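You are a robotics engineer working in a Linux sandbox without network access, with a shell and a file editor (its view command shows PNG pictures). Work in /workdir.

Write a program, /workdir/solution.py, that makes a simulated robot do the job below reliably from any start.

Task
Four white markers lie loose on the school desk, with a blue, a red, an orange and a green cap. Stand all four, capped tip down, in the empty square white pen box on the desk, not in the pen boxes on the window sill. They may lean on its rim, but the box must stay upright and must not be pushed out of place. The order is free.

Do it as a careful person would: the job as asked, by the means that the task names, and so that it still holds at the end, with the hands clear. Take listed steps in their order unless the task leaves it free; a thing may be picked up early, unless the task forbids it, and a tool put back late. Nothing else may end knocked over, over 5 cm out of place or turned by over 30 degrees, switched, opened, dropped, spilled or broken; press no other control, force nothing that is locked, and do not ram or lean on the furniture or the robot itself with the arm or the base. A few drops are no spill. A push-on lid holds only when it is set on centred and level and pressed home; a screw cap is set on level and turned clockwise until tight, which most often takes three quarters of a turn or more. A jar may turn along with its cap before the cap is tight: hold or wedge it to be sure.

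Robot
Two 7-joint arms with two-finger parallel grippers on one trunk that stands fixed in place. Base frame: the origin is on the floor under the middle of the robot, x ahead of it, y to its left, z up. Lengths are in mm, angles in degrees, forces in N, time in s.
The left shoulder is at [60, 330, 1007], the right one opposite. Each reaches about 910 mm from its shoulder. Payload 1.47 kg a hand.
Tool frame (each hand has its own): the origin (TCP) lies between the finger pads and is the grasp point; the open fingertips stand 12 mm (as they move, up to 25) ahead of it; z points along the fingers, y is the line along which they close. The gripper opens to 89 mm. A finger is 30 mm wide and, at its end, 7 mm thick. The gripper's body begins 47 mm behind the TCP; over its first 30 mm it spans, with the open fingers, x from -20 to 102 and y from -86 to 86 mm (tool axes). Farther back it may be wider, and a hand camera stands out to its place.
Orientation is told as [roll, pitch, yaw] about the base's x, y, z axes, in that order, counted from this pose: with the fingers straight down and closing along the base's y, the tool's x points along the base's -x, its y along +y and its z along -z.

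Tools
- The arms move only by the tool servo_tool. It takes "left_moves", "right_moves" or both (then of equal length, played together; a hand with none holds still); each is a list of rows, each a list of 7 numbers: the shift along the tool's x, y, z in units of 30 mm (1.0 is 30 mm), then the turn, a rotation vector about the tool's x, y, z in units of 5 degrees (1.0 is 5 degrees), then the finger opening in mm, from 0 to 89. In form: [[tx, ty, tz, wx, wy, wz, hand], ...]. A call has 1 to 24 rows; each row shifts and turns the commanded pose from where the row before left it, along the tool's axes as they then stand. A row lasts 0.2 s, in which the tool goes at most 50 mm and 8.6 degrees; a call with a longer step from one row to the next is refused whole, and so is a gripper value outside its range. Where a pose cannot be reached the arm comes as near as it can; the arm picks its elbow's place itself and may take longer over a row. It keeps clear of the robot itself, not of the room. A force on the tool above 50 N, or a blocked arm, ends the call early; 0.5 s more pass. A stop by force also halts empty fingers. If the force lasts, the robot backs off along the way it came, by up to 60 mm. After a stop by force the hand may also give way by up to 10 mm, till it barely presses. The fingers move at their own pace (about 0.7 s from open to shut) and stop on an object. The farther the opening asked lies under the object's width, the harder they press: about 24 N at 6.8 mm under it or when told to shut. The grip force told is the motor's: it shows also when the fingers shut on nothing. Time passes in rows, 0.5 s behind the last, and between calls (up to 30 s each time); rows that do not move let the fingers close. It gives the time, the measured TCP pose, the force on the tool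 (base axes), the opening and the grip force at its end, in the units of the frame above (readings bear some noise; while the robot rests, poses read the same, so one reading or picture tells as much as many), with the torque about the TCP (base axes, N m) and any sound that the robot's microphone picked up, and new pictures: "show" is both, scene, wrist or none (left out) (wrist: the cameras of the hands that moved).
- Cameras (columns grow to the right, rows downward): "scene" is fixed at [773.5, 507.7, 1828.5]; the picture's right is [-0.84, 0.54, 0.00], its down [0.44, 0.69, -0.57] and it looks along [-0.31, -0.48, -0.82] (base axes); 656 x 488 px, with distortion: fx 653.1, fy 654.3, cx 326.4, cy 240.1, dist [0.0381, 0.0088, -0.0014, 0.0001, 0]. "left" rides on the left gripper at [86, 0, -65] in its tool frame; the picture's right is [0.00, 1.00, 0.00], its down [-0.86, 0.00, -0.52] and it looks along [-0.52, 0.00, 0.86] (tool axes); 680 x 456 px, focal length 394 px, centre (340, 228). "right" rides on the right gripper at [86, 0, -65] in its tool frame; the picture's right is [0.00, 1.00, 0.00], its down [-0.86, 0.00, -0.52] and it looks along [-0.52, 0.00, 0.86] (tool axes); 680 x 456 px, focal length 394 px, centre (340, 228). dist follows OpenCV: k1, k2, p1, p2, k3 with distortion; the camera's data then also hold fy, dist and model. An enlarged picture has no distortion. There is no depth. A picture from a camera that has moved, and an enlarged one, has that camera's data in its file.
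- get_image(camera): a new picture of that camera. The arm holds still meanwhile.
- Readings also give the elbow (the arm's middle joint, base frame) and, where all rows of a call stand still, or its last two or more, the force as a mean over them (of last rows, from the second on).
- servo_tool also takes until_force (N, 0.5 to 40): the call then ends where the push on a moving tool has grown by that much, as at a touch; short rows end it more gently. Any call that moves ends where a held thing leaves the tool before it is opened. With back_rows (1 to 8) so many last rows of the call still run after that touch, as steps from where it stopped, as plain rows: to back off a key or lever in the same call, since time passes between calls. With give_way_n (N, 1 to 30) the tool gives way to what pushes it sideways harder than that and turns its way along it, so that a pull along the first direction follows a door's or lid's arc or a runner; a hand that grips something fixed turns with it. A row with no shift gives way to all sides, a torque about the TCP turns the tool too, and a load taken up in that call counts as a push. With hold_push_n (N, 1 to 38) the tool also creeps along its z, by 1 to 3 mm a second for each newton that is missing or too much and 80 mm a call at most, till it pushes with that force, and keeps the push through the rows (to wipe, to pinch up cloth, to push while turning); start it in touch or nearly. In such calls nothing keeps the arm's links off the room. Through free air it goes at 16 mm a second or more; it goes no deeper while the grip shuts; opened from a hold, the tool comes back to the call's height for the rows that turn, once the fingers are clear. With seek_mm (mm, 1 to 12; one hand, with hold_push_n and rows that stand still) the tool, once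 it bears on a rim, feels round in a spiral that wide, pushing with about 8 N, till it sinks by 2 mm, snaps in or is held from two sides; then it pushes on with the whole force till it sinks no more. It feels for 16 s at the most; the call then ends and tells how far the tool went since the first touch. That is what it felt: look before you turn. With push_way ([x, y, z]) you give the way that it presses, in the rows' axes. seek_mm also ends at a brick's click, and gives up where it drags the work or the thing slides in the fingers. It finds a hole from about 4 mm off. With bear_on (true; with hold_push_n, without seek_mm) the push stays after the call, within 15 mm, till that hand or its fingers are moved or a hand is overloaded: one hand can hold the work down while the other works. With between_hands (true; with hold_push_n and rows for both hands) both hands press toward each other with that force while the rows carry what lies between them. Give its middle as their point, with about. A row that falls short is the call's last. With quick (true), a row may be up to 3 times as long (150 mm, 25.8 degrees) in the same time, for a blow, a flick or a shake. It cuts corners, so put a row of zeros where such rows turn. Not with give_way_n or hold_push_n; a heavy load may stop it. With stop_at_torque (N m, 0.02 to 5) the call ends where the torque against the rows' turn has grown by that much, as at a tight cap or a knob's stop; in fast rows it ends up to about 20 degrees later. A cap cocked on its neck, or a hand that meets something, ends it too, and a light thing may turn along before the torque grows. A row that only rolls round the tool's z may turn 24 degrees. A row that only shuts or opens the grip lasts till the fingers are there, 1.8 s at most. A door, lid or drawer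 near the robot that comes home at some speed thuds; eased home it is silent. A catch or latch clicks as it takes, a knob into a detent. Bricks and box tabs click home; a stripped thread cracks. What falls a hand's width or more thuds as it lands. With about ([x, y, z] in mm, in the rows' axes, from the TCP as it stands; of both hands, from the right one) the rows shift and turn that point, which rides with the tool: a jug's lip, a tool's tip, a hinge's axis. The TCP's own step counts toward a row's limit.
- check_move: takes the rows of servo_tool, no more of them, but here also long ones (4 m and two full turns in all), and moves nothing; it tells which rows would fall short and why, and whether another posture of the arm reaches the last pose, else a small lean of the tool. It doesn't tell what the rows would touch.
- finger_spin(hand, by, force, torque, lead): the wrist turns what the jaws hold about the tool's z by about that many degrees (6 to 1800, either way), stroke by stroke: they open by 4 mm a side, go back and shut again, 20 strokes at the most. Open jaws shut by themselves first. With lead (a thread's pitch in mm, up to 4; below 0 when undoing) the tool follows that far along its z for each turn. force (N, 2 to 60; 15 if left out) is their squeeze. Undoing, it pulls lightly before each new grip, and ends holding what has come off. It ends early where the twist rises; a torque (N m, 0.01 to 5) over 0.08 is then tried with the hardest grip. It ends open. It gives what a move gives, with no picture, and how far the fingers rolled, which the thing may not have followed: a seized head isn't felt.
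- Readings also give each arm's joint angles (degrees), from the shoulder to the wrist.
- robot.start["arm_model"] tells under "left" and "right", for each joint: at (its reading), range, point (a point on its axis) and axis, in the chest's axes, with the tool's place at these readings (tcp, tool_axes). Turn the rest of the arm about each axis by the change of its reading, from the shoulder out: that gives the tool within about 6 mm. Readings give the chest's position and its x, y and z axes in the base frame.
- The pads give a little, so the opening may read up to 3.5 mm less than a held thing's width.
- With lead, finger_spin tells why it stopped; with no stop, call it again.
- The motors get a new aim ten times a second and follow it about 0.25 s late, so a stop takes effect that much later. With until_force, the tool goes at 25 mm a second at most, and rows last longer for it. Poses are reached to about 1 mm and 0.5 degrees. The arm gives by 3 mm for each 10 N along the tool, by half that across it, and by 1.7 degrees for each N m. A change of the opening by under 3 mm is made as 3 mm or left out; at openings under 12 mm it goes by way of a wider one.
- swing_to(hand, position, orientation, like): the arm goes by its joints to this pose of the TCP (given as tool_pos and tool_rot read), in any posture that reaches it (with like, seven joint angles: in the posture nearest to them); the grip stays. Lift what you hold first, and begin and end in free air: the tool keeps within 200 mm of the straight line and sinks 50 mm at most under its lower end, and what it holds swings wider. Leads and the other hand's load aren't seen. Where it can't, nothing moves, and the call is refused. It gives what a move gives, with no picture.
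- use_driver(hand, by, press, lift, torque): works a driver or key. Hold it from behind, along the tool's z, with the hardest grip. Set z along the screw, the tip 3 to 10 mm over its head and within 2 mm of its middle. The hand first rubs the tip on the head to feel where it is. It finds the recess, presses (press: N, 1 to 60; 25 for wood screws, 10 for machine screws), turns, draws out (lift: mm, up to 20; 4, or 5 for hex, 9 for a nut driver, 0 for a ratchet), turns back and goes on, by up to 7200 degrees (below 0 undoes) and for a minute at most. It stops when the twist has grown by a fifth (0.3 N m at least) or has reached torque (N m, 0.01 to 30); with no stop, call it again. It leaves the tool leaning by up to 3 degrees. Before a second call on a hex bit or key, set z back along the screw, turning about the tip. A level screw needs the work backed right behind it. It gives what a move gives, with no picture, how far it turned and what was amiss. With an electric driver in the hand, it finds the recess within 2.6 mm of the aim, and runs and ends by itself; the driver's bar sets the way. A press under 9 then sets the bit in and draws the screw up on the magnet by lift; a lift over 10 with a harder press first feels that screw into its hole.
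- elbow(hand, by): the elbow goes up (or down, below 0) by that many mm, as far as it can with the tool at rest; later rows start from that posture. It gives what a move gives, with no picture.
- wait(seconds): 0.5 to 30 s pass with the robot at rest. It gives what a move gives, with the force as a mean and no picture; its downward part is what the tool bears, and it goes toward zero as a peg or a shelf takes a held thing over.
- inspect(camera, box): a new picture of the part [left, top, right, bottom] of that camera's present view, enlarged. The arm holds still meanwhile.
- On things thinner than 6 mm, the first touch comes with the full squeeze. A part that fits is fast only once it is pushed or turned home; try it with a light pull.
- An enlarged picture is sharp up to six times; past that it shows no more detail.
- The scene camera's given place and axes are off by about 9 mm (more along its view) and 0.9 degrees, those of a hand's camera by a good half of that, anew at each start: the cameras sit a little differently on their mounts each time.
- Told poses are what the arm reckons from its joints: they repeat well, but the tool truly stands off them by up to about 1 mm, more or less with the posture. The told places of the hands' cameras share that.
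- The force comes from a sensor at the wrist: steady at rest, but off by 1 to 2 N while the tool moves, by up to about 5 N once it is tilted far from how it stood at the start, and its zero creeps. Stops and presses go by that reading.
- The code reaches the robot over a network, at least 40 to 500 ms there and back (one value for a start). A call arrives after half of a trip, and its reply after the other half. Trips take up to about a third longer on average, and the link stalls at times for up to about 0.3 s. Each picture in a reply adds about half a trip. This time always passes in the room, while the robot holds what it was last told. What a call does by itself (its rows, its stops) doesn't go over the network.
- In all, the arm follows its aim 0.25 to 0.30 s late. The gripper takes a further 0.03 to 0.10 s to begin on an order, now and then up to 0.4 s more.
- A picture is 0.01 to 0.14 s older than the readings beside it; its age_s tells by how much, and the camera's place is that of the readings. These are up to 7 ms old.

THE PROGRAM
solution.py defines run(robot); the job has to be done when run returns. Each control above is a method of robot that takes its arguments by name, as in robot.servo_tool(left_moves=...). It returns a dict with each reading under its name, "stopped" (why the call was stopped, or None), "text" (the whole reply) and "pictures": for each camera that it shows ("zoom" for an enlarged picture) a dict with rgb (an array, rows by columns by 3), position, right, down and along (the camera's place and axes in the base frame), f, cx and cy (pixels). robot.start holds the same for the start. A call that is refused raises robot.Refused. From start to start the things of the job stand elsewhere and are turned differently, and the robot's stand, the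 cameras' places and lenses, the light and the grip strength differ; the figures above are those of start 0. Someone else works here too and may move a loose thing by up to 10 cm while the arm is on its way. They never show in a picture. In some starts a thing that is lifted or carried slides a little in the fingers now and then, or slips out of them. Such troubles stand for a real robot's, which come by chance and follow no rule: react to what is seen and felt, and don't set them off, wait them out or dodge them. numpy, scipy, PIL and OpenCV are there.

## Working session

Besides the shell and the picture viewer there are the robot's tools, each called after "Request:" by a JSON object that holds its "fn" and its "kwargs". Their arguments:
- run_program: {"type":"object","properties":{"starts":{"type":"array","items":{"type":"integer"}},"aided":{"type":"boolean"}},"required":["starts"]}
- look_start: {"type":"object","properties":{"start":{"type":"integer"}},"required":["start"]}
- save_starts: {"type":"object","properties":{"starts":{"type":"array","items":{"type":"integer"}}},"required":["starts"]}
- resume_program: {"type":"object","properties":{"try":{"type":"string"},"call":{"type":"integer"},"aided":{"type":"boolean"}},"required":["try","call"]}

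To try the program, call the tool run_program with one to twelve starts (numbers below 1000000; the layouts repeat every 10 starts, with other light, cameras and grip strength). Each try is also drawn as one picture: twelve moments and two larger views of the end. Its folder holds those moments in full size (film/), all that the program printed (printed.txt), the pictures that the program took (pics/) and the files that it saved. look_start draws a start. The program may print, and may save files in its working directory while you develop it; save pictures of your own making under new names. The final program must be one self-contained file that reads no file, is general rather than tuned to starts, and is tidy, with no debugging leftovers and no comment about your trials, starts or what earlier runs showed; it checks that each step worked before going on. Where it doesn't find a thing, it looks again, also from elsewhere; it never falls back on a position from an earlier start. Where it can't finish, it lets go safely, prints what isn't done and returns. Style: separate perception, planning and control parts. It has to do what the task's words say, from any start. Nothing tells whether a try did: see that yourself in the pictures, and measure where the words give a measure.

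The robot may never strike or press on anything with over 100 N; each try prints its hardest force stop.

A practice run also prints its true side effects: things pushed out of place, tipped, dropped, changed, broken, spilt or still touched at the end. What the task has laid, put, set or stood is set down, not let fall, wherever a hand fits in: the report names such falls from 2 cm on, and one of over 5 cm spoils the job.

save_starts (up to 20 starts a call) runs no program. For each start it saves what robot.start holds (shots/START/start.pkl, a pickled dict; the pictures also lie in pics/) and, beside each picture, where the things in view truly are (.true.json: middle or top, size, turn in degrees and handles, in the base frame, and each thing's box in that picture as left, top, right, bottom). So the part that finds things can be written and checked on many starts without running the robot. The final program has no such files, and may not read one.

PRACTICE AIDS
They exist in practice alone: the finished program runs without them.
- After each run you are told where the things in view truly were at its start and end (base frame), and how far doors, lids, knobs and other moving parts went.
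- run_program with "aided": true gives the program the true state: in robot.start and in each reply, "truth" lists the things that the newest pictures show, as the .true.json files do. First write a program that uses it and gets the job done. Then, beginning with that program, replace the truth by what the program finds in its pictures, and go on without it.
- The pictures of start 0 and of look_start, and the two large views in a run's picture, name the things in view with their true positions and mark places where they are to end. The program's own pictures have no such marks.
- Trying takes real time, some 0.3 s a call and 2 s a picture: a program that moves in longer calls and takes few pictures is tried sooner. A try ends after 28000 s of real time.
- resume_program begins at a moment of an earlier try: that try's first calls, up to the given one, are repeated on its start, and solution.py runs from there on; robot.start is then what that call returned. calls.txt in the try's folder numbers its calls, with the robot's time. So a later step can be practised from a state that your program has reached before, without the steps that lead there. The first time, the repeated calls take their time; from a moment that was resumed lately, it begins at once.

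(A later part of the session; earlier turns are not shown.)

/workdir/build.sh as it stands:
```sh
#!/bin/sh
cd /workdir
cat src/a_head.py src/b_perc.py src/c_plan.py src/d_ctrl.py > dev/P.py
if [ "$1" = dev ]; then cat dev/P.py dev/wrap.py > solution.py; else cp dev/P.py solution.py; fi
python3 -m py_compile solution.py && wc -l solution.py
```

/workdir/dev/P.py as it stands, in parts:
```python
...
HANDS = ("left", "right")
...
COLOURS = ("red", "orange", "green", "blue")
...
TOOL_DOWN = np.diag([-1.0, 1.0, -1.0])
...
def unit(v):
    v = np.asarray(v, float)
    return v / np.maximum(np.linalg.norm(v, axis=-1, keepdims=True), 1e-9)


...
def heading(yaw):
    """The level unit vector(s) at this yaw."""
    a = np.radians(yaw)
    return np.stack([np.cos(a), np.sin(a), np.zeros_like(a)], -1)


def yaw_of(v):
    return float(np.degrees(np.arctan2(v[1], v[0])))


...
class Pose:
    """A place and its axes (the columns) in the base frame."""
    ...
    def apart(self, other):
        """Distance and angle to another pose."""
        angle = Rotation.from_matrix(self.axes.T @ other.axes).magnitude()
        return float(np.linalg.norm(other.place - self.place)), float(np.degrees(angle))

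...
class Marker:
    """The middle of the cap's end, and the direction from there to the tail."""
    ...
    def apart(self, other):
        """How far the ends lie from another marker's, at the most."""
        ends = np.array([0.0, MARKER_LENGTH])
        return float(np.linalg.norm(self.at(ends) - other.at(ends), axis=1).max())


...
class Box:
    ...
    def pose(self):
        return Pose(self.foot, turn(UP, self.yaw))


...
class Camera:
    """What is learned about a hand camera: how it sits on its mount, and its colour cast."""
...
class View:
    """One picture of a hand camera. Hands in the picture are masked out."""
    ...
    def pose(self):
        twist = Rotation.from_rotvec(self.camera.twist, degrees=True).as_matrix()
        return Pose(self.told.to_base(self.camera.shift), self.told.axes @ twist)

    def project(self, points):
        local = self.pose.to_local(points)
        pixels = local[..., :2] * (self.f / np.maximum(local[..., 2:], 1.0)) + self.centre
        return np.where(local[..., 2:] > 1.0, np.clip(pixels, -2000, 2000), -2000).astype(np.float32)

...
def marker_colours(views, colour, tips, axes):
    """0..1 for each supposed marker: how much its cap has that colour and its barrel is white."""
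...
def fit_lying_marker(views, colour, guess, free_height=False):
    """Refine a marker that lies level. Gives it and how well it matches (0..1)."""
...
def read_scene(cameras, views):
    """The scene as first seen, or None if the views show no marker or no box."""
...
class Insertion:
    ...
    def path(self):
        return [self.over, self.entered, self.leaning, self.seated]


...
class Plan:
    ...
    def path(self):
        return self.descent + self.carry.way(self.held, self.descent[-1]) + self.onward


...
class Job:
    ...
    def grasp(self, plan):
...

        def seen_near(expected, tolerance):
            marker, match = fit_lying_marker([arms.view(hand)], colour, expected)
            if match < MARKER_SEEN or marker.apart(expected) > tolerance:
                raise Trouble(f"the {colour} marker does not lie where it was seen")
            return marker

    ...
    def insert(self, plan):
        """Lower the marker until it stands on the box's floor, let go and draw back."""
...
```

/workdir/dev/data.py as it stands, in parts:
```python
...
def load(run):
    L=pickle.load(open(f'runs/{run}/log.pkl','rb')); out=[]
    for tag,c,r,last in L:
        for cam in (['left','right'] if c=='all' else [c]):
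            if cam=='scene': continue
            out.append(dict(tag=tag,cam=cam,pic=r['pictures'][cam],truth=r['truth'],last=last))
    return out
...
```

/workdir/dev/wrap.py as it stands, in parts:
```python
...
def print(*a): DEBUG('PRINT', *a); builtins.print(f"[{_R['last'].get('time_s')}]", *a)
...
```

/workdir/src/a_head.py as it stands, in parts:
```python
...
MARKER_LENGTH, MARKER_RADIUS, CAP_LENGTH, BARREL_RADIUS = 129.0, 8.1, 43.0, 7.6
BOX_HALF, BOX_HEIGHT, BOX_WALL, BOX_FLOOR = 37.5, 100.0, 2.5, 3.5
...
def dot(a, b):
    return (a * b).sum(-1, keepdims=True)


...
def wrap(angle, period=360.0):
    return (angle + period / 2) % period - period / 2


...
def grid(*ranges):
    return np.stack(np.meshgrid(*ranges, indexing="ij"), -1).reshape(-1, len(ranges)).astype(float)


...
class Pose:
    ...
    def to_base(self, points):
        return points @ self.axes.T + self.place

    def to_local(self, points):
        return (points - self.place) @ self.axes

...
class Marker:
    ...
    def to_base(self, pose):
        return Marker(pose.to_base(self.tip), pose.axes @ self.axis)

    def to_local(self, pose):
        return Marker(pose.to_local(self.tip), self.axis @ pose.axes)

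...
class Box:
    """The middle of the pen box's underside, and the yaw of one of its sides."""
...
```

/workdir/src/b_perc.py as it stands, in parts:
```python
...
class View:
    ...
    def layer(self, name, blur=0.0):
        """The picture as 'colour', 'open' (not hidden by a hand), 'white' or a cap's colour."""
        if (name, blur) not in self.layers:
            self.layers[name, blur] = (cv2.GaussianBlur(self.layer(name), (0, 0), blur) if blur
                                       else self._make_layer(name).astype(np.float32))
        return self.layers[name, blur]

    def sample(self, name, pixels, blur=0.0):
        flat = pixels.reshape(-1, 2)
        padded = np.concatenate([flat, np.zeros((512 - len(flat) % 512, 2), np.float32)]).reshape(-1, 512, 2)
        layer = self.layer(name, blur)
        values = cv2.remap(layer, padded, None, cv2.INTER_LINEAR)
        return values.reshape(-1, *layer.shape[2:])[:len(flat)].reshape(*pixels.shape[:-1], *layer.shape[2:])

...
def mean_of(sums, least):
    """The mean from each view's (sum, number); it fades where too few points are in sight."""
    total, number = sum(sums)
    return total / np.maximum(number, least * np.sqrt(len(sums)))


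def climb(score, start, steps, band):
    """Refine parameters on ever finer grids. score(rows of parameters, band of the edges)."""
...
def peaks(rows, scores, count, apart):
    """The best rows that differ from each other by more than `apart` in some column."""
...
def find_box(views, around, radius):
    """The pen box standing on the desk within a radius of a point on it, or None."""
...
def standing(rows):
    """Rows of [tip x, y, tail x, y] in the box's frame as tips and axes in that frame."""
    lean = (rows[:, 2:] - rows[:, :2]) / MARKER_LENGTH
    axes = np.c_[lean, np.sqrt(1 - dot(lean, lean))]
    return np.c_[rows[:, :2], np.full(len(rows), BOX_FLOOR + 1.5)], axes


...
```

```bash
cd /workdir; cat dev/data.py dev/t1.py dev/t7.py dev/mont.py dev/show.py dev/tr.py dev/tr2.py
```

```text
import pickle,glob,numpy as np
def load(run):
    L=pickle.load(open(f'runs/{run}/log.pkl','rb')); out=[]
    for tag,c,r,last in L:
        for cam in (['left','right'] if c=='all' else [c]):
            if cam=='scene': continue
            out.append(dict(tag=tag,cam=cam,pic=r['pictures'][cam],truth=r['truth'],last=last))
    return out
RUNS=[f'004_start{s}' for s in (1,2,3,4,5,6,7,8,9,13)]
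import sys,time; sys.path.insert(0,'dev')
from data import *
from P import *
import P
def tool(last,h): return Pose(np.array(last[h+'_tool_pos']),Rotation.from_euler('xyz',last[h+'_tool_rot'],degrees=True).as_matrix()@TOOL_DOWN)
def mkviews(run):
    D=load(run); cams={h:Camera() for h in HANDS}
    for d in D: d['v']=View(d['pic'],cams[d['cam']],[(tool(d['last'],h),d['last'][h+'_finger_gap']) for h in HANDS])
    V=[d['v'] for d in D[:9]]
    for h in HANDS: cams[h].learn_white([v for v in V if v.camera is cams[h]])
    pts=calibrate(list(cams.values()),V)
    return D,cams,pts
def truths(d):
    ms=sorted({tuple(t['centre']) for t in d['truth'] if t['name']=='marker'},key=lambda c:c[1])
    b=[t for t in d['truth'] if t['name']=='white pen box'][0]
    return dict(zip(['green','orange','red','blue'],map(np.array,ms))),b
YAW=dict(green=19.6,orange=-12.4,red=-11.1,blue=86.8)
if __name__=='__main__':
  for run in RUNS:
    t0=time.time(); D,cams,pts=mkviews(run); V=[d['v'] for d in D[:9]]
    T,b=truths(D[0]); lev=likely_levels(pts); t1=time.time()
    print(run,'levels',np.round(lev),len(pts),[(c.shift.round(1).tolist(),c.white.round(2).tolist()) for c in cams.values()][:0])
    s=''
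    for c in COLOURS:
        m=find_lying_marker(V,c,lev[0],True)
        s+=f' {c[0]}:'+('None' if m is None else f'{(m.middle-T[c]).round(1)} {wrap(yaw_of(m.axis)-YAW[c]):.1f} m{fit_lying_marker(V,c,m)[1]:.2f}')
    t2=time.time()
    B=find_box(V,np.array([550,0,720.]),400)
    print('  ',s); print('   box',None if B is None else ((B.foot[:2]-b['centre'][:2]).round(1),round(wrap(B.yaw-b['yaw'],90),1),round(fit_box(V,B)[1],2)),'t',round(t1-t0,1),round(t2-t1,1),round(time.time()-t2,1))
import sys; sys.path.insert(0,'dev')
from t6 import *
def trace(m,q,path):
    R=[];Q=[]
    for pose in fill(path,40,10)[1:]:
        b=q; q,mi,pts=m.solve(q,pose,3); e=m.chest.to_local(pts[:,3]); w=pts[:,5]
        R.append(np.c_[np.minimum(q-m.low,m.high-q),30-15*mi,40-np.abs(q-b).max(1),e[:,2]/4,(e[:,1]*m.side-150)/4,(w[:,2]-pose.place[2]+50)/2]); Q.append(q)
    return np.array(R),np.array(Q)
N='j1 j2 j3 j4 j5 j6 j7 miss race elbz elby wrist'.split()
if __name__=='__main__':
  for n,c,k in [(6,"green",3)]:
    d,models,S=world(n); p=plan_pick(S,models,c); m=models[p.hand]
    b=yaw_of(p.path[-1].axes[:,2]); into=insertion(S.box,p.held,SLOTS[k],b)
    rd=m.ready(p.path[0].axes); q=m.postures(rd); q=q[np.argsort(q[:,2])][::2]
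    R,Q=trace(m,q,[rd,*p.path[:-1],*into.path,*retreat(into.seated)]); print(n,c,p.hand)
    for i in range(len(q)):
        r=R[:,i].min(0); o=np.argsort(r)[:2]
        print('  ',q[i].round(),m.forward(q[i:i+1])[2][0,3].round(),[(N[j],round(r[j]),int(R[:,i,j].argmin())) for j in o],len(R),Q[-5,i].round())
import pickle,sys,numpy as np,cv2
for cam in ['scene','left','right']:
    ims=[]
    for s in range(10):
        d=pickle.load(open(f'shots/{s}/start.pkl','rb'))
        im=d['pictures'][cam]['rgb'][:,:,::-1].copy()
        cv2.putText(im,str(s),(10,30),0,1,(0,255,255),2)
        ims.append(im)
    ims+= [np.zeros_like(im)]*2
    for k in range(2):
        sub=ims[k*6:k*6+6]
        cv2.imwrite(f'dev/m_{cam}{k}.png',np.vstack([np.hstack(sub[:3]),np.hstack(sub[3:])]))
import sys,pickle,numpy as np,cv2
L=pickle.load(open(sys.argv[1]+'/log.pkl','rb'))
idx=[int(a) for a in sys.argv[2:]]
ims=[]
for i in idx:
    tag,c,r,last=L[i]
    im=cv2.resize(r['pictures'][c]['rgb'][:,:,::-1],(600,402),interpolation=cv2.INTER_AREA); cv2.putText(im,f'{i} {tag} {c}',(10,25),0,.7,(0,255,255),2); ims.append(im)
while len(ims)%3: ims.append(0*ims[0])
cv2.imwrite('dev/m.png',np.vstack([np.hstack(ims[i:i+3]) for i in range(0,len(ims),3)]))
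import pickle,json,numpy as np
for s in range(20):
    d=pickle.load(open(f'shots/{s}/start.pkl','rb'))
    T={}
    for cam in ['scene','left','right']:
        for t in json.load(open(f'shots/{s}/pics/000_{cam}.true.json'))['things']:
            T[(t['name'],tuple(t['centre']))]=t
    print(s,'L',d['left_tool_pos'],d['left_tool_rot'],'R',d['right_tool_pos'],d['right_tool_rot'],'chest',d['chest position'],'scene',d['pictures']['scene']['position'])
    for k,t in sorted(T.items()):
        if s<10 or 'box' in k[0]: print('    ',k,t.get('size'),t.get('yaw'),t.get('tilt'))
import re,sys,numpy as np
for s in sys.argv[2:]:
    print('--- start',s); lastin=None; lastbox=None;t=0;tgt=''
    for l in open(f'runs/{sys.argv[1]}_start{s}/trace.txt'):
        if l.startswith('=='): print(l.strip(),end=' | '); lastin=None
        m=re.match(r'(\w+) go (\[.*?\]) err \[(.*?)\] (\S+) q (\[.*?\]) F (\[.*?\]) gap (\S+) (\S+) t (\S+) (.*)',l)
        if m:
            e=np.linalg.norm([float(a) for a in m[3].split()]); t=m[9]; tgt=m[2]
            if (m[10]!='None' and 'as was asked' not in m[10]) or (e>12 or float(m[4])>2): print('\n   !',m[1],m[2],'err',round(e),m[4],m[5],'gap',m[7],'t',t,m[10][:150])
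        m=re.search(r'/(\d+) INHAND\[(.*?)\]',l)
        if m:
            q=np.array([float(a) for a in m[2].split()])
            if lastin is None or np.linalg.norm(q-lastin)>1.6: print(f'in{q}/{m[1]}@{t}',end=' ')
            lastin=q
        m=re.search(r'box\[(.*?)\],(\S+),',l)
        if m:
            q=np.array([float(a) for a in m[1].split(',')])
            if lastbox is not None and np.linalg.norm(q-lastbox)>3: print(f'BOX{q}@{t}',end=' ')
            lastbox=q
    print()
```

```bash
cd /workdir; ./build.sh dev >/dev/null; cat > dev/L.py <<'EOF'
import sys,pickle,time; sys.path.insert(0,'/workdir/dev')
from P import *
import P
def tool(last,h): return Pose(np.array(last[h+'_tool_pos']),Rotation.from_euler('xyz',last[h+'_tool_rot'],degrees=True).as_matrix()@TOOL_DOWN)
class Run:
    def __init__(s,run):
        s.L=pickle.load(open(f'/workdir/runs/{run}/log.pkl','rb')); s.cams={h:Camera() for h in HANDS}; s.D=[]
        for i,(name,k,r,last,st) in enumerate(s.L):
            if name in('start','get_image','inspect'):
                for h in (HANDS if name=='start' else [k['camera']]):
                    if h=='scene': continue
                    pic=r['pictures']['zoom' if name=='inspect' else h]
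                    s.D.append(dict(i=i,cam=h,st='/'.join(st),last=last,truth=r.get('truth'),v=View(pic,s.cams[h],[(tool(last,x),last[x+'_finger_gap']) for x in HANDS])))
        V=[d['v'] for d in s.D if d['i']==0 or d['st'].startswith('look_round')]
        s.scene=read_scene(s.cams.values(),V)
    def at(s,i): return [d for d in s.D if d['i']==i][0]
def tmarkers(d): return [t for t in d['truth'] if t['name']=='marker']
def tbox(d):
    b=[t for t in d['truth'] if t['name']=='white pen box']
    return b[0] if b else None
def draw(im,v,m,col=(0,255,0),k=1,o=(0,0)):
    eye=v.pose.place; side=unit(np.cross(m.axis,eye-m.tip))
    for a,b,r in((0,43,8.1),(43,129,7.6)):
        pts=np.array([m.at(a)+side*r,m.at(b)+side*r,m.at(b)-side*r,m.at(a)-side*r])
        cv2.polylines(im,[(((v.project(pts)+.5-o)*k-.5)*16).astype(np.int32)],True,col,1,cv2.LINE_AA,4)
def bgr(v): return v.rgb[:,:,::-1].copy()
def sheet(ims,cols,name='/workdir/dev/m.png',w=None):
    if w: ims=[cv2.resize(i,(w,int(w*i.shape[0]/i.shape[1])),interpolation=cv2.INTER_AREA) for i in ims]
    ims=list(ims)
    while len(ims)%cols: ims.append(0*ims[0])
    cv2.imwrite(name,np.vstack([np.hstack(ims[i:i+cols]) for i in range(0,len(ims),cols)]))
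EOF
cat > dev/a1.py <<'EOF'
from L import *
R=Run('007_start0'); print(R.scene)
ims=[]
for d in R.D:
    if 'seen_near' in d['st']:
        v=d['v']; tl=tool(d['last'],d['cam'])
        T=tmarkers(d); t=min(T,key=lambda t:np.linalg.norm(np.array(t['centre'])[:2]-tl.place[:2]+40*heading(yaw_of(-tl.axes[:,0]))[:2]))
        ax=-tl.axes[:,0]*[1,1,0]; g=Marker(np.array(t['centre'])-unit(ax)*64.5,unit(ax))
        res=[(c,)+fit_lying_marker([v],c,g) for c in COLOURS]; c,m,q=max(res,key=lambda r:r[2])
        cap,bar=marker_colours([v],c,m.tip[None],m.axis[None])
        print(d['i'],d['cam'],'z',tl.place[2],c,t['centre'],'d',(m.middle-g.middle).round(1),round(m.apart(g),1),'match',round(q,2),cap.round(2),bar.round(2))
        if d['i'] in (32,37,59,61,87,92) or d['i']>380 and len(ims)<9:
            im=bgr(v); draw(im,v,m); cv2.putText(im,str(d['i']),(10,30),0,1,(0,255,255),2); ims.append(im)
sheet(ims,3,w=600)
EOF
cd dev; python3 a1.py
```

```text
Scene(desk=np.float64(719.4729108184184), box=Box(foot=array([628.1068692 ,  -8.16309912, 719.47291082]), yaw=1.3333333333333144), lying={'red': Marker(tip=array([443.96253359,  14.61050946, 727.57291082]), axis=array([ 0.98141846, -0.19187967,  0.        ])), 'orange': Marker(tip=array([444.49846513, -52.32721781, 727.57291082]), axis=array([ 0.97621724, -0.21679459,  0.        ])), 'green': Marker(tip=array([ 448.72240726, -213.68933967,  727.57291082]), axis=array([0.9422768 , 0.33483492, 0.        ])), 'blue': Marker(tip=array([533.12085971,  21.72399316, 727.57291082]), axis=array([0.0545145 , 0.99851298, 0.        ]))}, standing=[])
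30 left z 893.6 red [507.0, 2.0, 728.0] d [1.1 0.4 0. ] 1.2 match 0.75 [1.] [1.]
32 left z 772.5 red [507.0, 2.0, 728.0] d [1.4 0.  0. ] 1.4 match 0.75 [1.] [1.]
37 left z 747.1 red [507.0, 3.0, 728.0] d [ 1.5 -0.1  0. ] 2.4 match 0.6 [1.] [0.88]
59 left z 893.5 blue [537.0, 85.0, 728.0] d [-1.4  0.8  0. ] 2.1 match 0.73 [1.] [1.]
61 left z 771.9 blue [537.0, 85.0, 728.0] d [-1.5  2.2  0. ] 2.8 match 0.65 [1.] [1.]
85 left z 893.0 blue [537.0, 85.0, 728.0] d [-1.2  0.4  0. ] 1.8 match 0.73 [1.] [1.]
87 left z 771.8 blue [537.0, 85.0, 728.0] d [-1.6  1.1  0. ] 2.1 match 0.68 [1.] [1.]
92 left z 747.7 red [537.0, 85.0, 728.0] d [-1.5  1.   0. ] 1.9 match 0.0 [0.] [1.]
117 left z 893.6 blue [537.0, 85.0, 728.0] d [-1.4  0.8  0. ] 1.9 match 0.73 [1.] [1.]
119 left z 772.3 blue [559.0, 151.0, 728.0] d [ -4.9 -10.9   0. ] 12.0 match 0.6 [1.] [0.88]
143 right z 884.3 orange [507.0, -66.0, 728.0] d [ 1.2 -1.2  0. ] 2.0 match 0.64 [1.] [0.88]
145 right z 773.3 orange [507.0, -66.0, 728.0] d [ 2.2 -2.2  0. ] 3.4 match 0.69 [1.] [1.]
150 right z 749.4 orange [507.0, -67.0, 728.0] d [ 1.  -1.5  0. ] 1.8 match 0.73 [1.] [1.]
172 left z 894.4 blue [559.0, 151.0, 728.0] d [-0.6  0.8  0. ] 1.0 match 0.74 [1.] [1.]
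174 left z 771.4 red [559.0, 151.0, 728.0] d [-0.6 -0.4  0. ] 0.8 match 0.0 [0.] [1.]
179 left z 747.7 red [559.0, 151.0, 728.0] d [-1.1  1.   0. ] 1.6 match 0.0 [0.] [1.]
204 left z 894.3 blue [559.0, 151.0, 728.0] d [-0.8  0.4  0. ] 1.2 match 0.74 [1.] [1.]
206 left z 771.3 blue [559.0, 151.0, 728.0] d [-0.9  1.8  0. ] 2.2 match 0.65 [1.] [1.]
230 left z 893.1 blue [559.0, 151.0, 728.0] d [-0.8  0.6  0. ] 1.1 match 0.74 [1.] [1.]
232 left z 771.6 blue [559.0, 151.0, 728.0] d [-1.   2.1  0. ] 2.4 match 0.65 [1.] [1.]
237 left z 747.8 red [559.0, 150.0, 728.0] d [-1.5 -1.2  0. ] 2.0 match 0.0 [0.] [1.]
262 left z 894.7 blue [558.0, 150.0, 728.0] d [-0.8  0.6  0. ] 1.3 match 0.74 [1.] [1.]
264 left z 771.8 blue [558.0, 150.0, 728.0] d [-0.5  2.5  0. ] 2.7 match 0.63 [1.] [1.]
269 left z 747.5 red [557.0, 150.0, 728.0] d [-0.8  0.2  0. ] 1.2 match 0.0 [0.] [1.]
294 left z 892.5 blue [557.0, 150.0, 728.0] d [-0.5  0.2  0. ] 0.9 match 0.74 [1.] [1.]
296 left z 773.4 blue [557.0, 150.0, 728.0] d [-0.8  1.6  0. ] 1.8 match 0.66 [1.] [1.]
301 left z 747.6 red [557.0, 150.0, 728.0] d [-1.1  0.4  0. ] 1.6 match 0.0 [0.] [1.]
326 left z 893.6 blue [557.0, 150.0, 728.0] d [-0.8  0.4  0. ] 1.1 match 0.74 [1.] [1.]
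328 left z 771.7 red [557.0, 150.0, 728.0] d [-0.9 -0.5  0. ] 1.2 match 0.0 [0.] [1.]
333 left z 747.9 blue [557.0, 150.0, 728.0] d [-1.4  1.1  0. ] 2.0 match 0.75 [1.] [0.99]
359 right z 894.1 green [509.0, -192.0, 728.0] d [ 1.2 -0.2  0. ] 1.5 match 0.71 [1.] [0.97]
361 right z 772.6 red [509.0, -192.0, 728.0] d [ 1.9 -0.8  0. ] 2.3 match 0.0 [0.] [1.]
385 right z 893.3 green [509.0, -192.0, 728.0] d [ 1.5 -0.4  0. ] 1.8 match 0.73 [1.] [1.]
387 right z 772.3 red [509.0, -192.0, 728.0] d [ 1.2 -0.8  0. ] 1.7 match 0.0 [0.] [1.]
411 right z 893.9 green [509.0, -192.0, 728.0] d [ 1.9 -0.4  0. ] 2.0 match 0.73 [1.] [1.]
413 right z 771.4 green [509.0, -192.0, 728.0] d [3.9 0.1 0. ] 3.9 match 0.6 [1.] [1.]
437 right z 893.1 green [509.0, -192.0, 728.0] d [ 1.5 -0.2  0. ] 1.6 match 0.72 [1.] [0.99]
439 right z 772.9 red [509.0, -192.0, 728.0] d [ 0.9 -0.8  0. ] 1.4 match 0.0 [0.] [1.]
463 right z 893.9 green [509.0, -192.0, 728.0] d [ 1.5 -0.4  0. ] 1.8 match 0.71 [1.] [0.98]
465 right z 771.9 red [509.0, -192.0, 728.0] d [ 1.4 -0.8  0. ] 1.6 match 0.0 [0.] [1.]
```

View /workdir/dev/m.png

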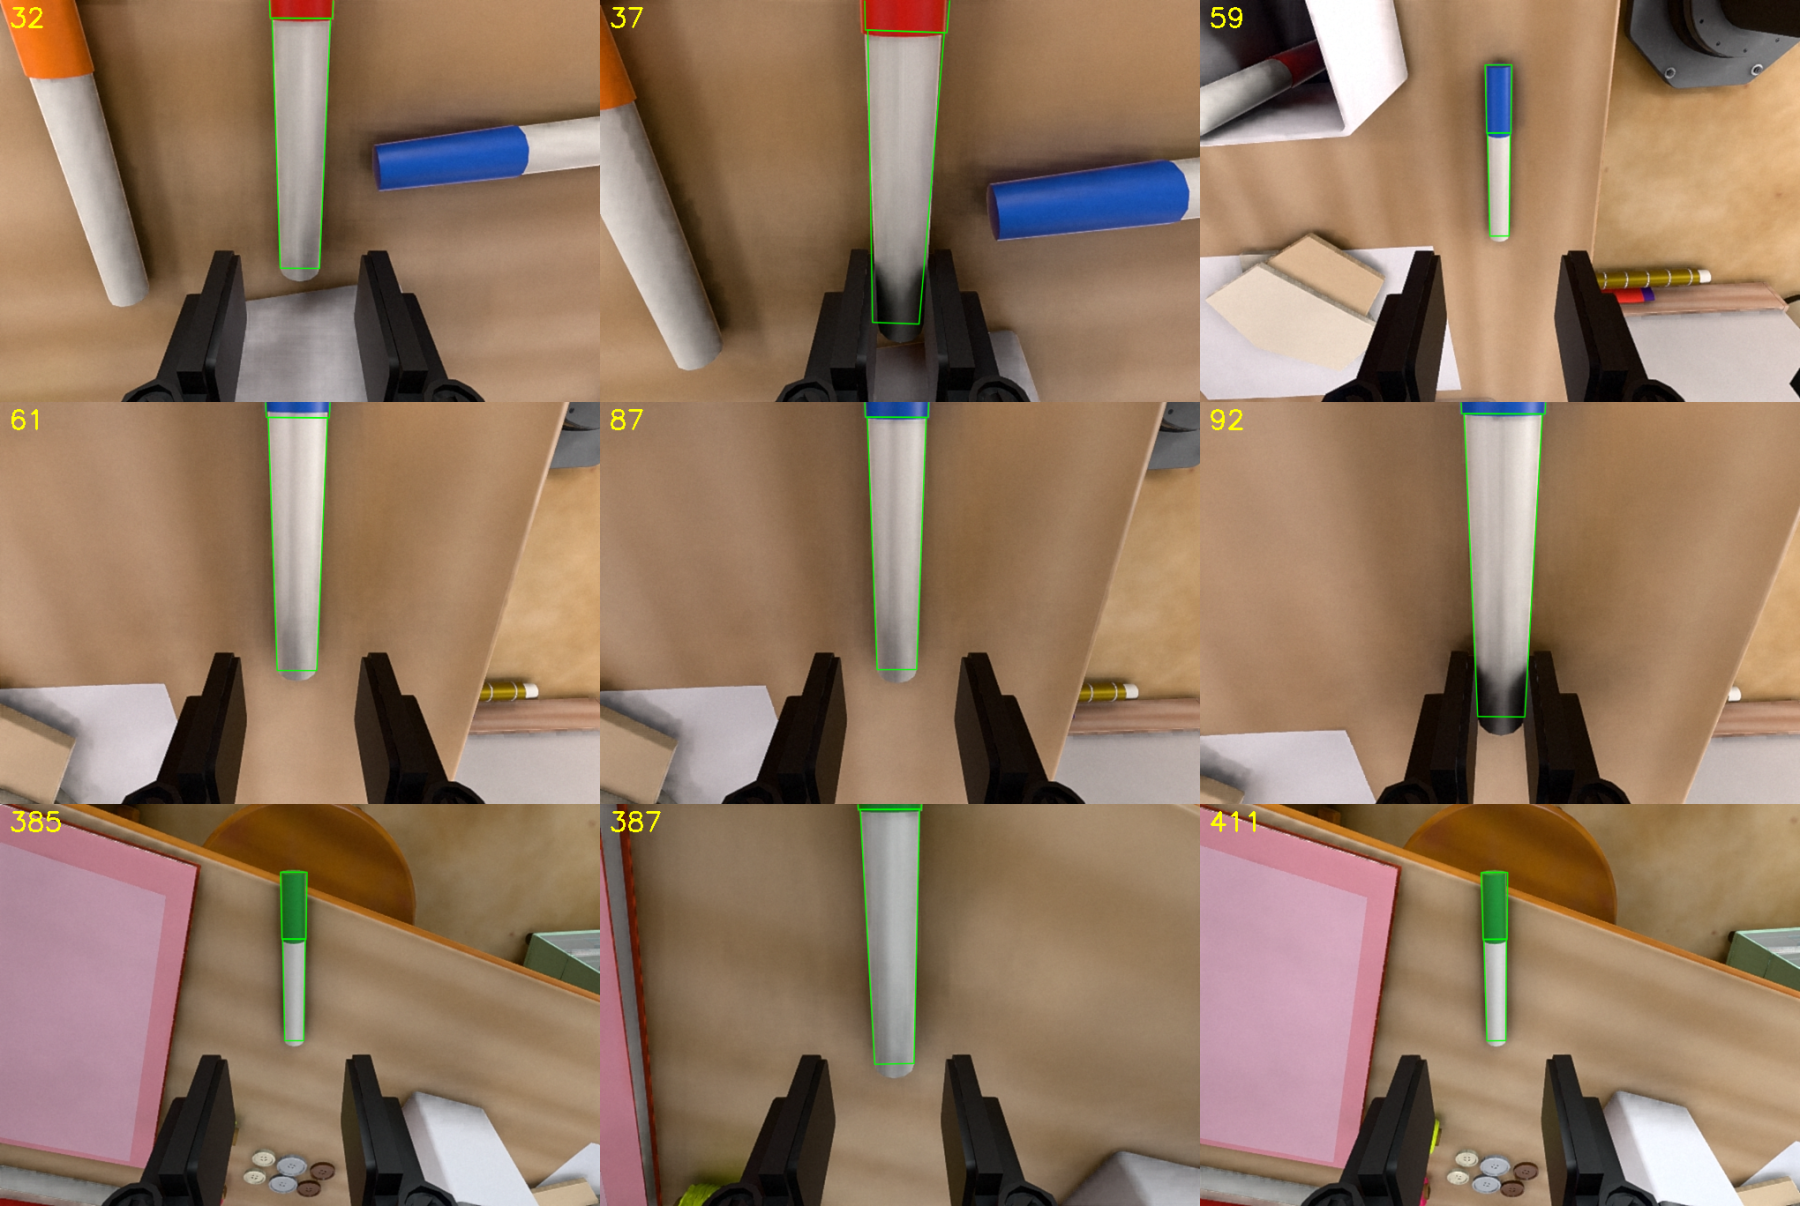

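```bash
cd /workdir/dev; cat > a2.py <<'EOF'
from L import *
ims=[]
for run in sys.argv[1:]:
  R=Run(run)
  for d in R.D:
    if d['st']=='next_marker/box_views/view':
        v=d['v']; b=tbox(d); c=v.project(np.array(b['centre'])+[0,0,25]); x,y=(c-115).astype(int)
        im=bgr(v); im=cv2.copyMakeBorder(im,200,200,200,200,0)[y+200:y+430,x+200:x+430]; im=cv2.resize(im,(440,440),interpolation=cv2.INTER_CUBIC)
        cv2.putText(im,f"{d['i']} {d['cam']}",(10,30),0,.8,(0,255,255),2); ims.append(im)
sheet(ims,4)
EOF
python3 a2.py 007_start0 007_start4
```

```text
(no output)
```

View /workdir/dev/m.png

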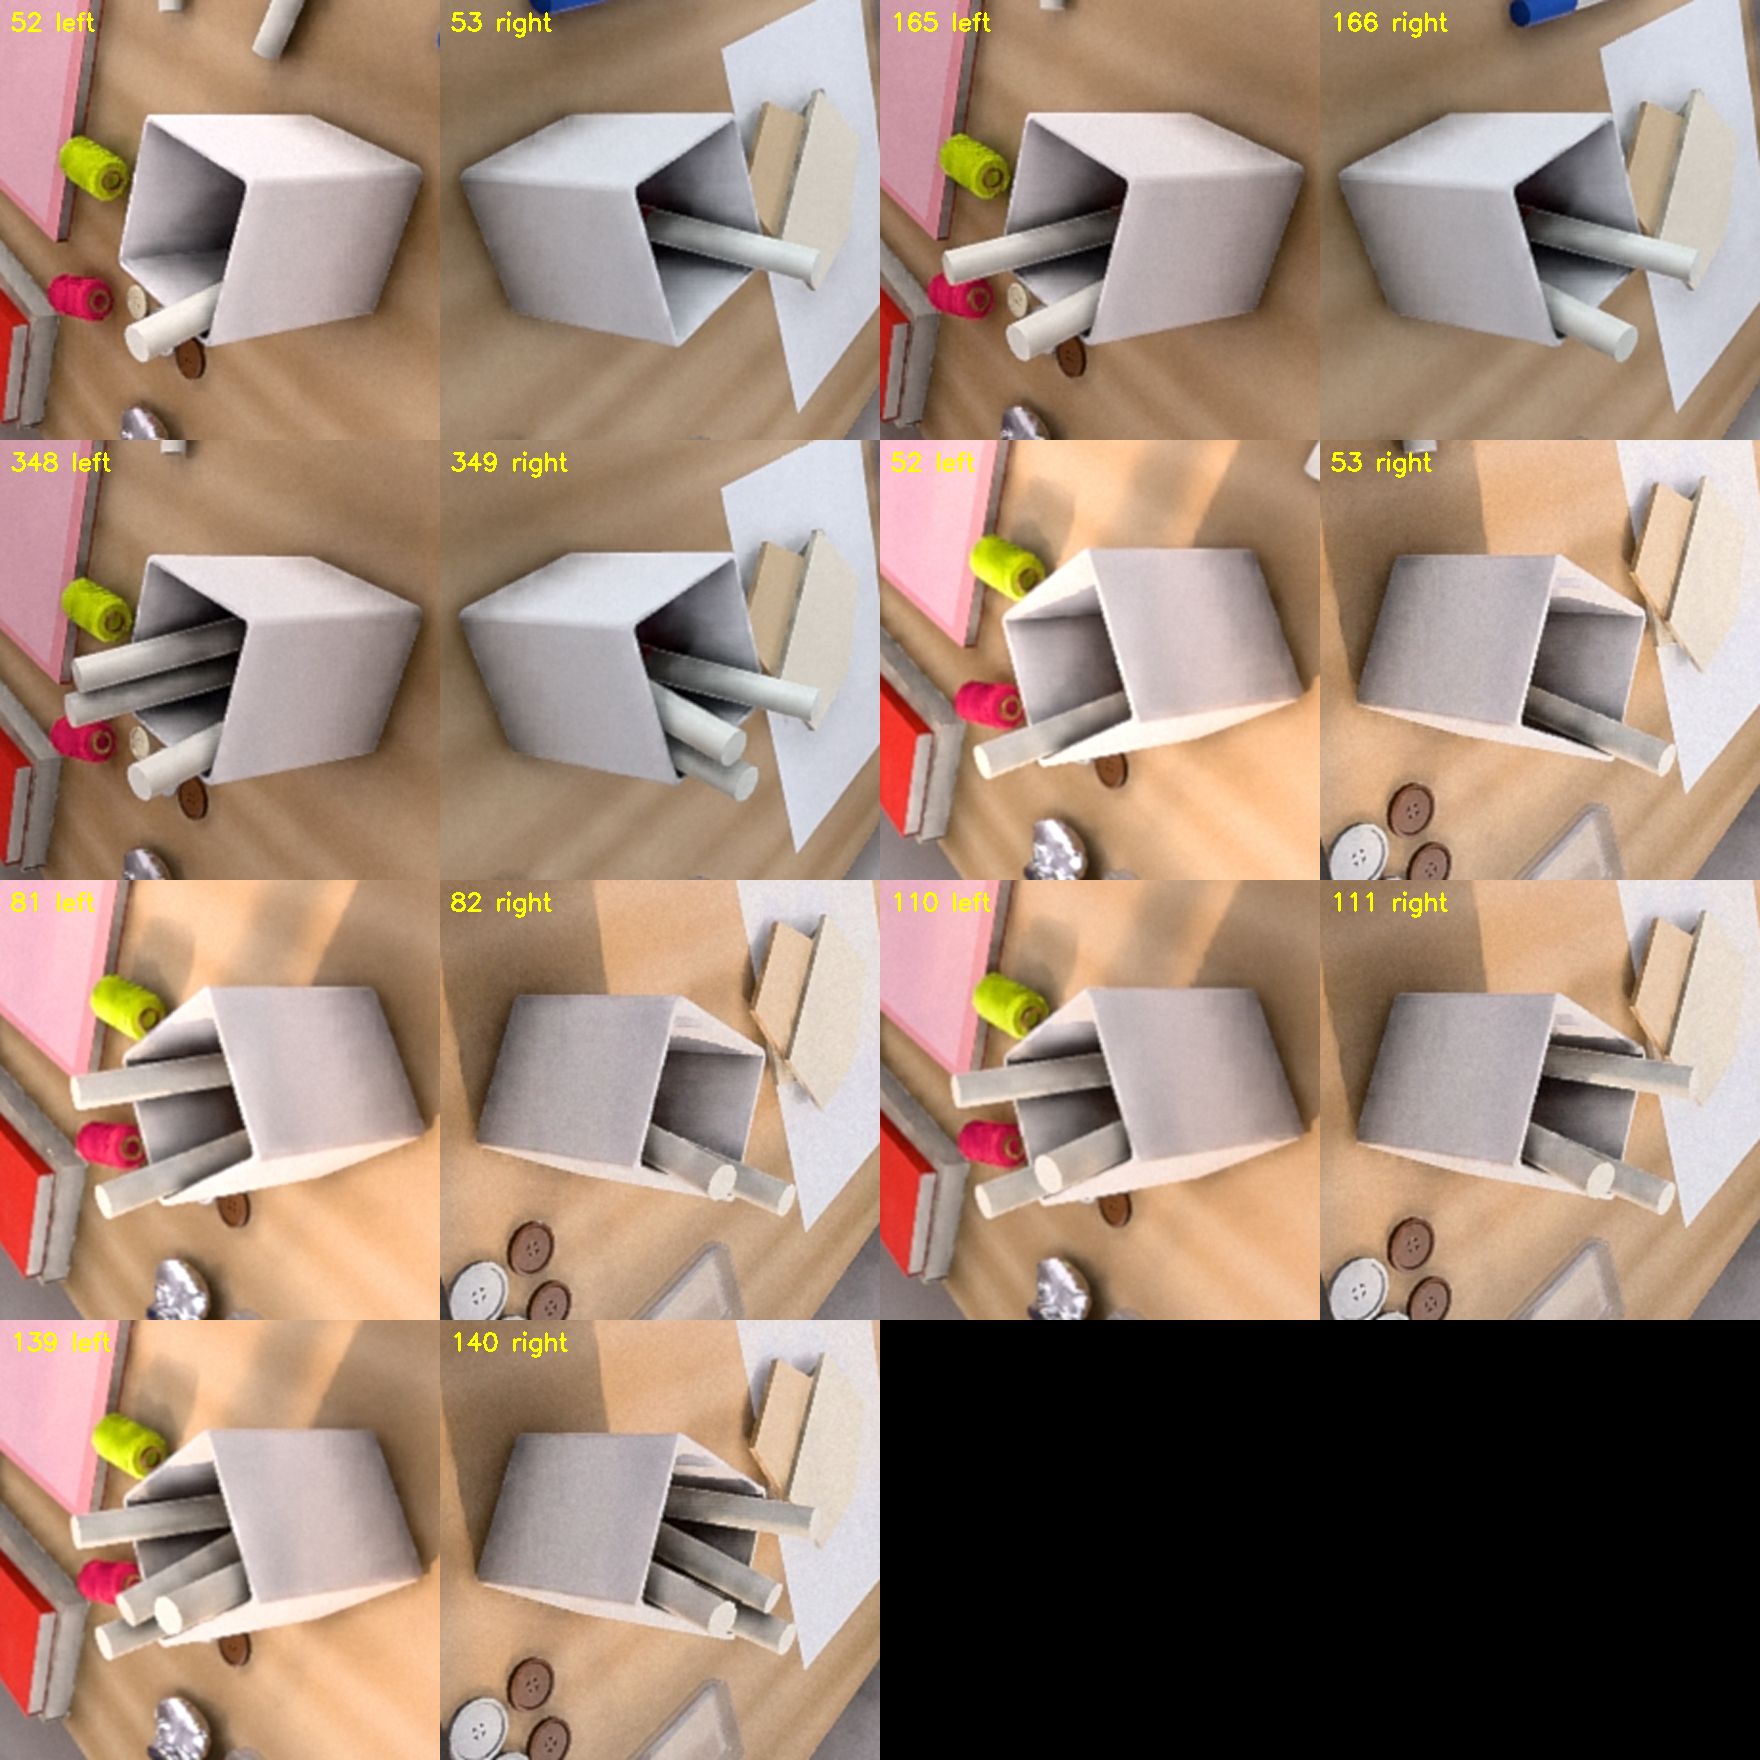

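```bash
cd /workdir/dev; cat > a3.py <<'EOF'
from L import *
S=[]
for run in sys.argv[1:]:
  R=Run(run)
  ds=[d for d in R.D if d['st']=='next_marker/box_views/view']
  for a,b in zip(ds[::2],ds[1::2]):
    V=[a['v'],b['v']]; box=find_box(V,R.scene.box.foot,130); box=Box(box.foot,R.scene.box.yaw+wrap(box.yaw-R.scene.box.yaw,90))
    T={tuple(t['centre']):t for d in (a,b) for t in tmarkers(d) if t['centre'][2]>760}
    print(run,a['i'],box,tbox(a)['centre']); [print('   ',t) for t in T.values()]
    for v in V: v.layers.clear()
    S.append((run,a['i'],V,box,list(T.values())))
pickle.dump(S,open('stand.pkl','wb'))
EOF
python3 a3.py 007_start0 007_start4
```

```text
007_start0 52 Box(foot=array([628.3568692 ,  -7.78809912, 719.47291082]), yaw=0.8333333333333144) [628.0, -8.0, 770.0]
    {'name': 'marker', 'centre': [647.0, 15.0, 789.0], 'size': [16.0, 16.0, 129.0], 'yaw': -2.0, 'tilt': 165, 'foot_top_z': [723.0, 854.0]}
007_start0 165 Box(foot=array([628.4818692 ,  -8.28809912, 719.47291082]), yaw=0.6666666666666643) [629.0, -8.0, 770.0]
    {'name': 'marker', 'centre': [647.0, 15.0, 789.0], 'size': [16.0, 16.0, 129.0], 'yaw': -2.0, 'tilt': 165, 'foot_top_z': [723.0, 854.0]}
    {'name': 'marker', 'centre': [648.0, -30.0, 789.0], 'size': [16.0, 16.0, 129.0], 'yaw': 4.0, 'tilt': 165, 'foot_top_z': [723.0, 854.0]}
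007_start0 348 Box(foot=array([628.7318692 ,  -7.91309912, 719.47291082]), yaw=0.5) [629.0, -8.0, 770.0]
    {'name': 'marker', 'centre': [629.0, -29.0, 788.0], 'size': [16.0, 16.0, 129.0], 'yaw': -1.0, 'tilt': 162, 'foot_top_z': [723.0, 853.0]}
    {'name': 'marker', 'centre': [647.0, 15.0, 789.0], 'size': [16.0, 16.0, 129.0], 'yaw': -2.0, 'tilt': 165, 'foot_top_z': [723.0, 854.0]}
    {'name': 'marker', 'centre': [648.0, -30.0, 788.0], 'size': [16.0, 16.0, 129.0], 'yaw': 2.0, 'tilt': 165, 'foot_top_z': [723.0, 854.0]}
007_start4 52 Box(foot=array([713.43199156,  15.72287587, 722.51716202]), yaw=-42.66666666666666) [714.0, 15.0, 770.0]
    {'name': 'marker', 'centre': [743.0, 17.0, 788.0], 'size': [16.0, 16.0, 129.0], 'yaw': 4.0, 'tilt': 165, 'foot_top_z': [724.0, 853.0]}
007_start4 81 Box(foot=array([714.43199156,  15.34787587, 722.51716202]), yaw=-42.83333333333334) [715.0, 15.0, 770.0]
    {'name': 'marker', 'centre': [714.0, -11.0, 788.0], 'size': [16.0, 16.0, 129.0], 'yaw': -1.0, 'tilt': 164, 'foot_top_z': [723.0, 853.0]}
    {'name': 'marker', 'centre': [743.0, 17.0, 788.0], 'size': [16.0, 16.0, 129.0], 'yaw': 4.0, 'tilt': 165, 'foot_top_z': [724.0, 853.0]}
007_start4 110 Box(foot=array([715.30699156,  15.47287587, 722.51716202]), yaw=-42.66666666666666) [716.0, 14.0, 770.0]
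    {'name': 'marker', 'centre': [712.0, 43.0, 789.0], 'size': [16.0, 16.0, 129.0], 'yaw': -3.0, 'tilt': 167, 'foot_top_z': [723.0, 854.0]}
    {'name': 'marker', 'centre': [715.0, -12.0, 788.0], 'size': [16.0, 16.0, 129.0], 'yaw': -1.0, 'tilt': 164, 'foot_top_z': [723.0, 853.0]}
    {'name': 'marker', 'centre': [744.0, 16.0, 788.0], 'size': [16.0, 16.0, 129.0], 'yaw': 4.0, 'tilt': 165, 'foot_top_z': [724.0, 853.0]}
007_start4 139 Box(foot=array([715.68199156,  15.84787587, 722.51716202]), yaw=-43.33333333333334) [716.0, 14.0, 770.0]
    {'name': 'marker', 'centre': [712.0, 44.0, 789.0], 'size': [16.0, 16.0, 129.0], 'yaw': -3.0, 'tilt': 167, 'foot_top_z': [723.0, 854.0]}
    {'name': 'marker', 'centre': [715.0, -11.0, 788.0], 'size': [16.0, 16.0, 129.0], 'yaw': -1.0, 'tilt': 164, 'foot_top_z': [723.0, 853.0]}
    {'name': 'marker', 'centre': [745.0, 17.0, 788.0], 'size': [16.0, 16.0, 129.0], 'yaw': 3.0, 'tilt': 164, 'foot_top_z': [724.0, 853.0]}
    {'name': 'marker', 'centre': [717.0, 18.0, 786.0], 'size': [16.0, 16.0, 129.0], 'yaw': 2.0, 'tilt': 156, 'foot_top_z': [724.0, 848.0]}
```

```bash
cd /workdir/dev; cat > a4.py <<'EOF'
from L import *
old=View._make_layer
def mk(self,name):
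    if name=='lines':
        c=np.log(self.layer('colour',0.6)+25)
        dx,dy=cv2.Scharr(c,-1,1,0)/32,cv2.Scharr(c,-1,0,1)/32
        way=np.dstack([(dx*dx-dy*dy).sum(-1),(2*dx*dy).sum(-1)]); st=np.sqrt((dx*dx+dy*dy).sum(-1))+1e-6
        return way/(st*(st+cv2.GaussianBlur(st,(0,0),3)+0.01))[...,None]*1.4
    return old(self,name)
View._make_layer=mk
def along_lines(view,points,ways,blur,weight,hidden):
    px=view.project(points); d=unit(view.project(points+ways)-px)
    l=view.sample('lines',px,blur); seen=view.sample('open',px)*weight
    for m in hidden:
        eye=view.pose.place; n=np.cross(points-eye,m.axis); 
        ray=unit(points-eye); w=m.tip-eye; b=ray@m.axis
        t=np.clip((b*(ray@w)-w@m.axis)/(1-b*b),0,MARKER_LENGTH-3)
        gap=np.linalg.norm(np.cross(m.at(t)-eye,ray),axis=-1)
        seen=seen*(gap>BARREL_RADIUS+2)
    fit=l[...,0]*(d[...,1]**2-d[...,0]**2)-l[...,1]*2*d[...,0]*d[...,1]
    return np.stack([(fit*seen).sum(-1),seen.sum(-1)])
def smatch(views,box,rows,blur,lo,hidden,parts=False):
    tips,axes=standing(rows); tips,axes=tips[:,None],axes[:,None]
    spine=tips+axes*np.linspace(lo,MARKER_LENGTH-3,10)[:,None]
    circle=heading(np.arange(0.,360,30)); radial=unit(circle-axes*dot(circle,axes))
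    tail,pose=tips+axes*MARKER_LENGTH,box.pose
    sums=[[],[],[]]
    for view in views:
        eye=pose.to_local(view.pose.place)
        at_rim=spine+(eye-spine)*(BOX_HEIGHT-spine[...,2:])/(eye-spine)[...,2:]
        shown=(spine[...,2]>BOX_HEIGHT+4)|(np.abs(at_rim[...,:2]).max(-1)<BOX_HALF-5)
        side=unit(np.cross(axes,eye-tail))
        for part,(pts,way,w) in zip(sums,((spine+side*BARREL_RADIUS,axes,shown),(spine-side*BARREL_RADIUS,axes,shown),(tail+radial*BARREL_RADIUS,np.cross(axes,radial),1))):
            part.append(along_lines(view,pose.to_base(pts),way@pose.axes.T,blur,w,hidden))
    p=np.array([mean_of(part,7) for part in sums])
    if parts: return p
    return np.prod(p.clip(0.01),axis=0)**(1/3)
def find(views,box,n=6):
    rows=grid(*[np.arange(-24,25,16)]*2,*[np.arange(-44,45,2.5)]*2)
    rows=rows[np.abs(rows[:,:2]+(rows[:,2:]-rows[:,:2])*0.76).max(1)<BOX_HALF-MARKER_RADIUS+3]
    found=[]; Q=[]
    for _ in range(n):
        hid=[m.to_base(box.pose) for m in found]
        sc=smatch(views,box,rows,1.5,95,hid)
        fits=np.array([climb(lambda r,b:smatch(views,box,r,0.8 if b>1.1 else 0.0,70,hid),row,[4,4,1,1],2.0) for row in peaks(rows,sc,4,[np.inf,np.inf,6,6])])
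        q=smatch(views,box,fits,0,70,hid); row=fits[q.argmax()]
        t,a=standing(row[None]); found.append(Marker(t[0],a[0])); Q.append((q.max(),smatch(views,box,row[None],0,70,hid,True)[:,0]))
    return found,Q
if __name__=='__main__':
  ims=[]
  for run,i,V,box,T in pickle.load(open('stand.pkl','rb')):
    t0=time.time(); F,Q=find(V,box,len(T)+2)
    print(run,i,len(T),round(time.time()-t0,1))
    for m,q in zip(F,Q):
        mb=m.to_base(box.pose); e=min(np.linalg.norm(mb.middle-t['centre']) for t in T)
        print('   ',round(q[0],2),q[1].round(2),'err',round(e,1),m.tip[:2].round(),m.at(129.)[:2].round())
    for v in V:
        o=(v.project(box.foot+[0,0,75])-115).astype(int); im=cv2.resize(cv2.copyMakeBorder(bgr(v),200,200,200,200,0)[o[1]+200:o[1]+430,o[0]+200:o[0]+430],(460,460),interpolation=cv2.INTER_CUBIC)
        for k,m in enumerate(F): draw(im,v,m.to_base(box.pose),(0,255,0) if k<len(T) else (0,0,255),2,o)
        ims.append(im)
  sheet(ims,4)
EOF
python3 a4.py
```

```text
007_start0 52 1 1.8
    0.59 [0.73 0.6  0.46] err 3.3 [ 9. 19.] [33. 31.]
    0.37 [0.82 0.34 0.18] err 31.5 [20. 38.] [-29. -25.]
    0.27 [0.28 0.32 0.22] err 39.5 [  0. -28.] [10. -1.]
007_start0 165 2 2.6
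    0.7 [0.75 0.85 0.55] err 2.8 [  6. -18.] [ 34. -30.]
    0.62 [0.77 0.65 0.47] err 2.7 [ 8. 18.] [33. 30.]
    0.32 [0.33 0.37 0.27] err 14.4 [-14.  29.] [23. 15.]
    0.32 [0.44 0.29 0.25] err 6.6 [  3. -22.] [ 23. -17.]
007_start0 348 3 3.9
    0.69 [0.78 0.86 0.49] err 2.9 [-15. -16.] [ 17. -30.]
    0.6 [0.73 0.61 0.47] err 3.2 [ 8. 18.] [33. 31.]
    0.59 [0.58 0.6  0.59] err 6.9 [16. -8.] [ 34. -30.]
    0.45 [0.62 0.5  0.29] err 30.2 [20. 38.] [-29. -22.]
    0.27 [0.31 0.29 0.22] err 9.4 [-15. -20.] [  0. -10.]
007_start4 52 1 1.7
    0.6 [0.76 0.69 0.41] err 2.1 [ 6. 12.] [34. 30.]
    0.35 [0.29 0.25 0.59] err 32.4 [ 27. -22.] [-35.  28.]
    0.33 [0.22 0.23 0.66] err 41.9 [-27.  11.] [ 25. -39.]
007_start4 81 2 2.6
    0.61 [0.65 0.8  0.45] err 2.9 [ -4. -21.] [ 34. -20.]
    0.6 [0.8  0.61 0.45] err 2.3 [ 8. 12.] [33. 30.]
    0.34 [0.31 0.35 0.37] err 25.9 [  1. -35.] [-18.  -6.]
    0.36 [0.24 0.49 0.37] err 38.6 [-29.  -2.] [-11. -23.]
007_start4 110 3 3.7
    0.65 [0.63 0.81 0.54] err 3.3 [ -4. -19.] [ 35. -21.]
    0.54 [0.64 0.53 0.45] err 2.7 [-18.   6.] [-26.  34.]
    0.55 [0.71 0.56 0.43] err 4.0 [ 5. 17.] [34. 29.]
    0.44 [0.34 0.66 0.38] err 25.8 [-34.   6.] [-12. -22.]
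    0.28 [0.31 0.41 0.18] err 16.7 [ 23. -29.] [-18.  -2.]
007_start4 139 4 5.0
    0.61 [0.6  0.87 0.43] err 2.3 [ -2. -21.] [ 35. -21.]
    0.55 [0.72 0.51 0.44] err 3.0 [-21. -11.] [18. 21.]
    0.57 [0.76 0.67 0.36] err 0.9 [-22.  -0.] [-23.  36.]
    0.43 [0.34 0.6  0.4 ] err 25.5 [-38.   8.] [-11. -23.]
    0.34 [0.4  0.26 0.37] err 11.9 [ 17. -11.] [32. 30.]
    0.33 [0.57 0.14 0.47] err 14.3 [ 33. -16.] [-5. 20.]
```

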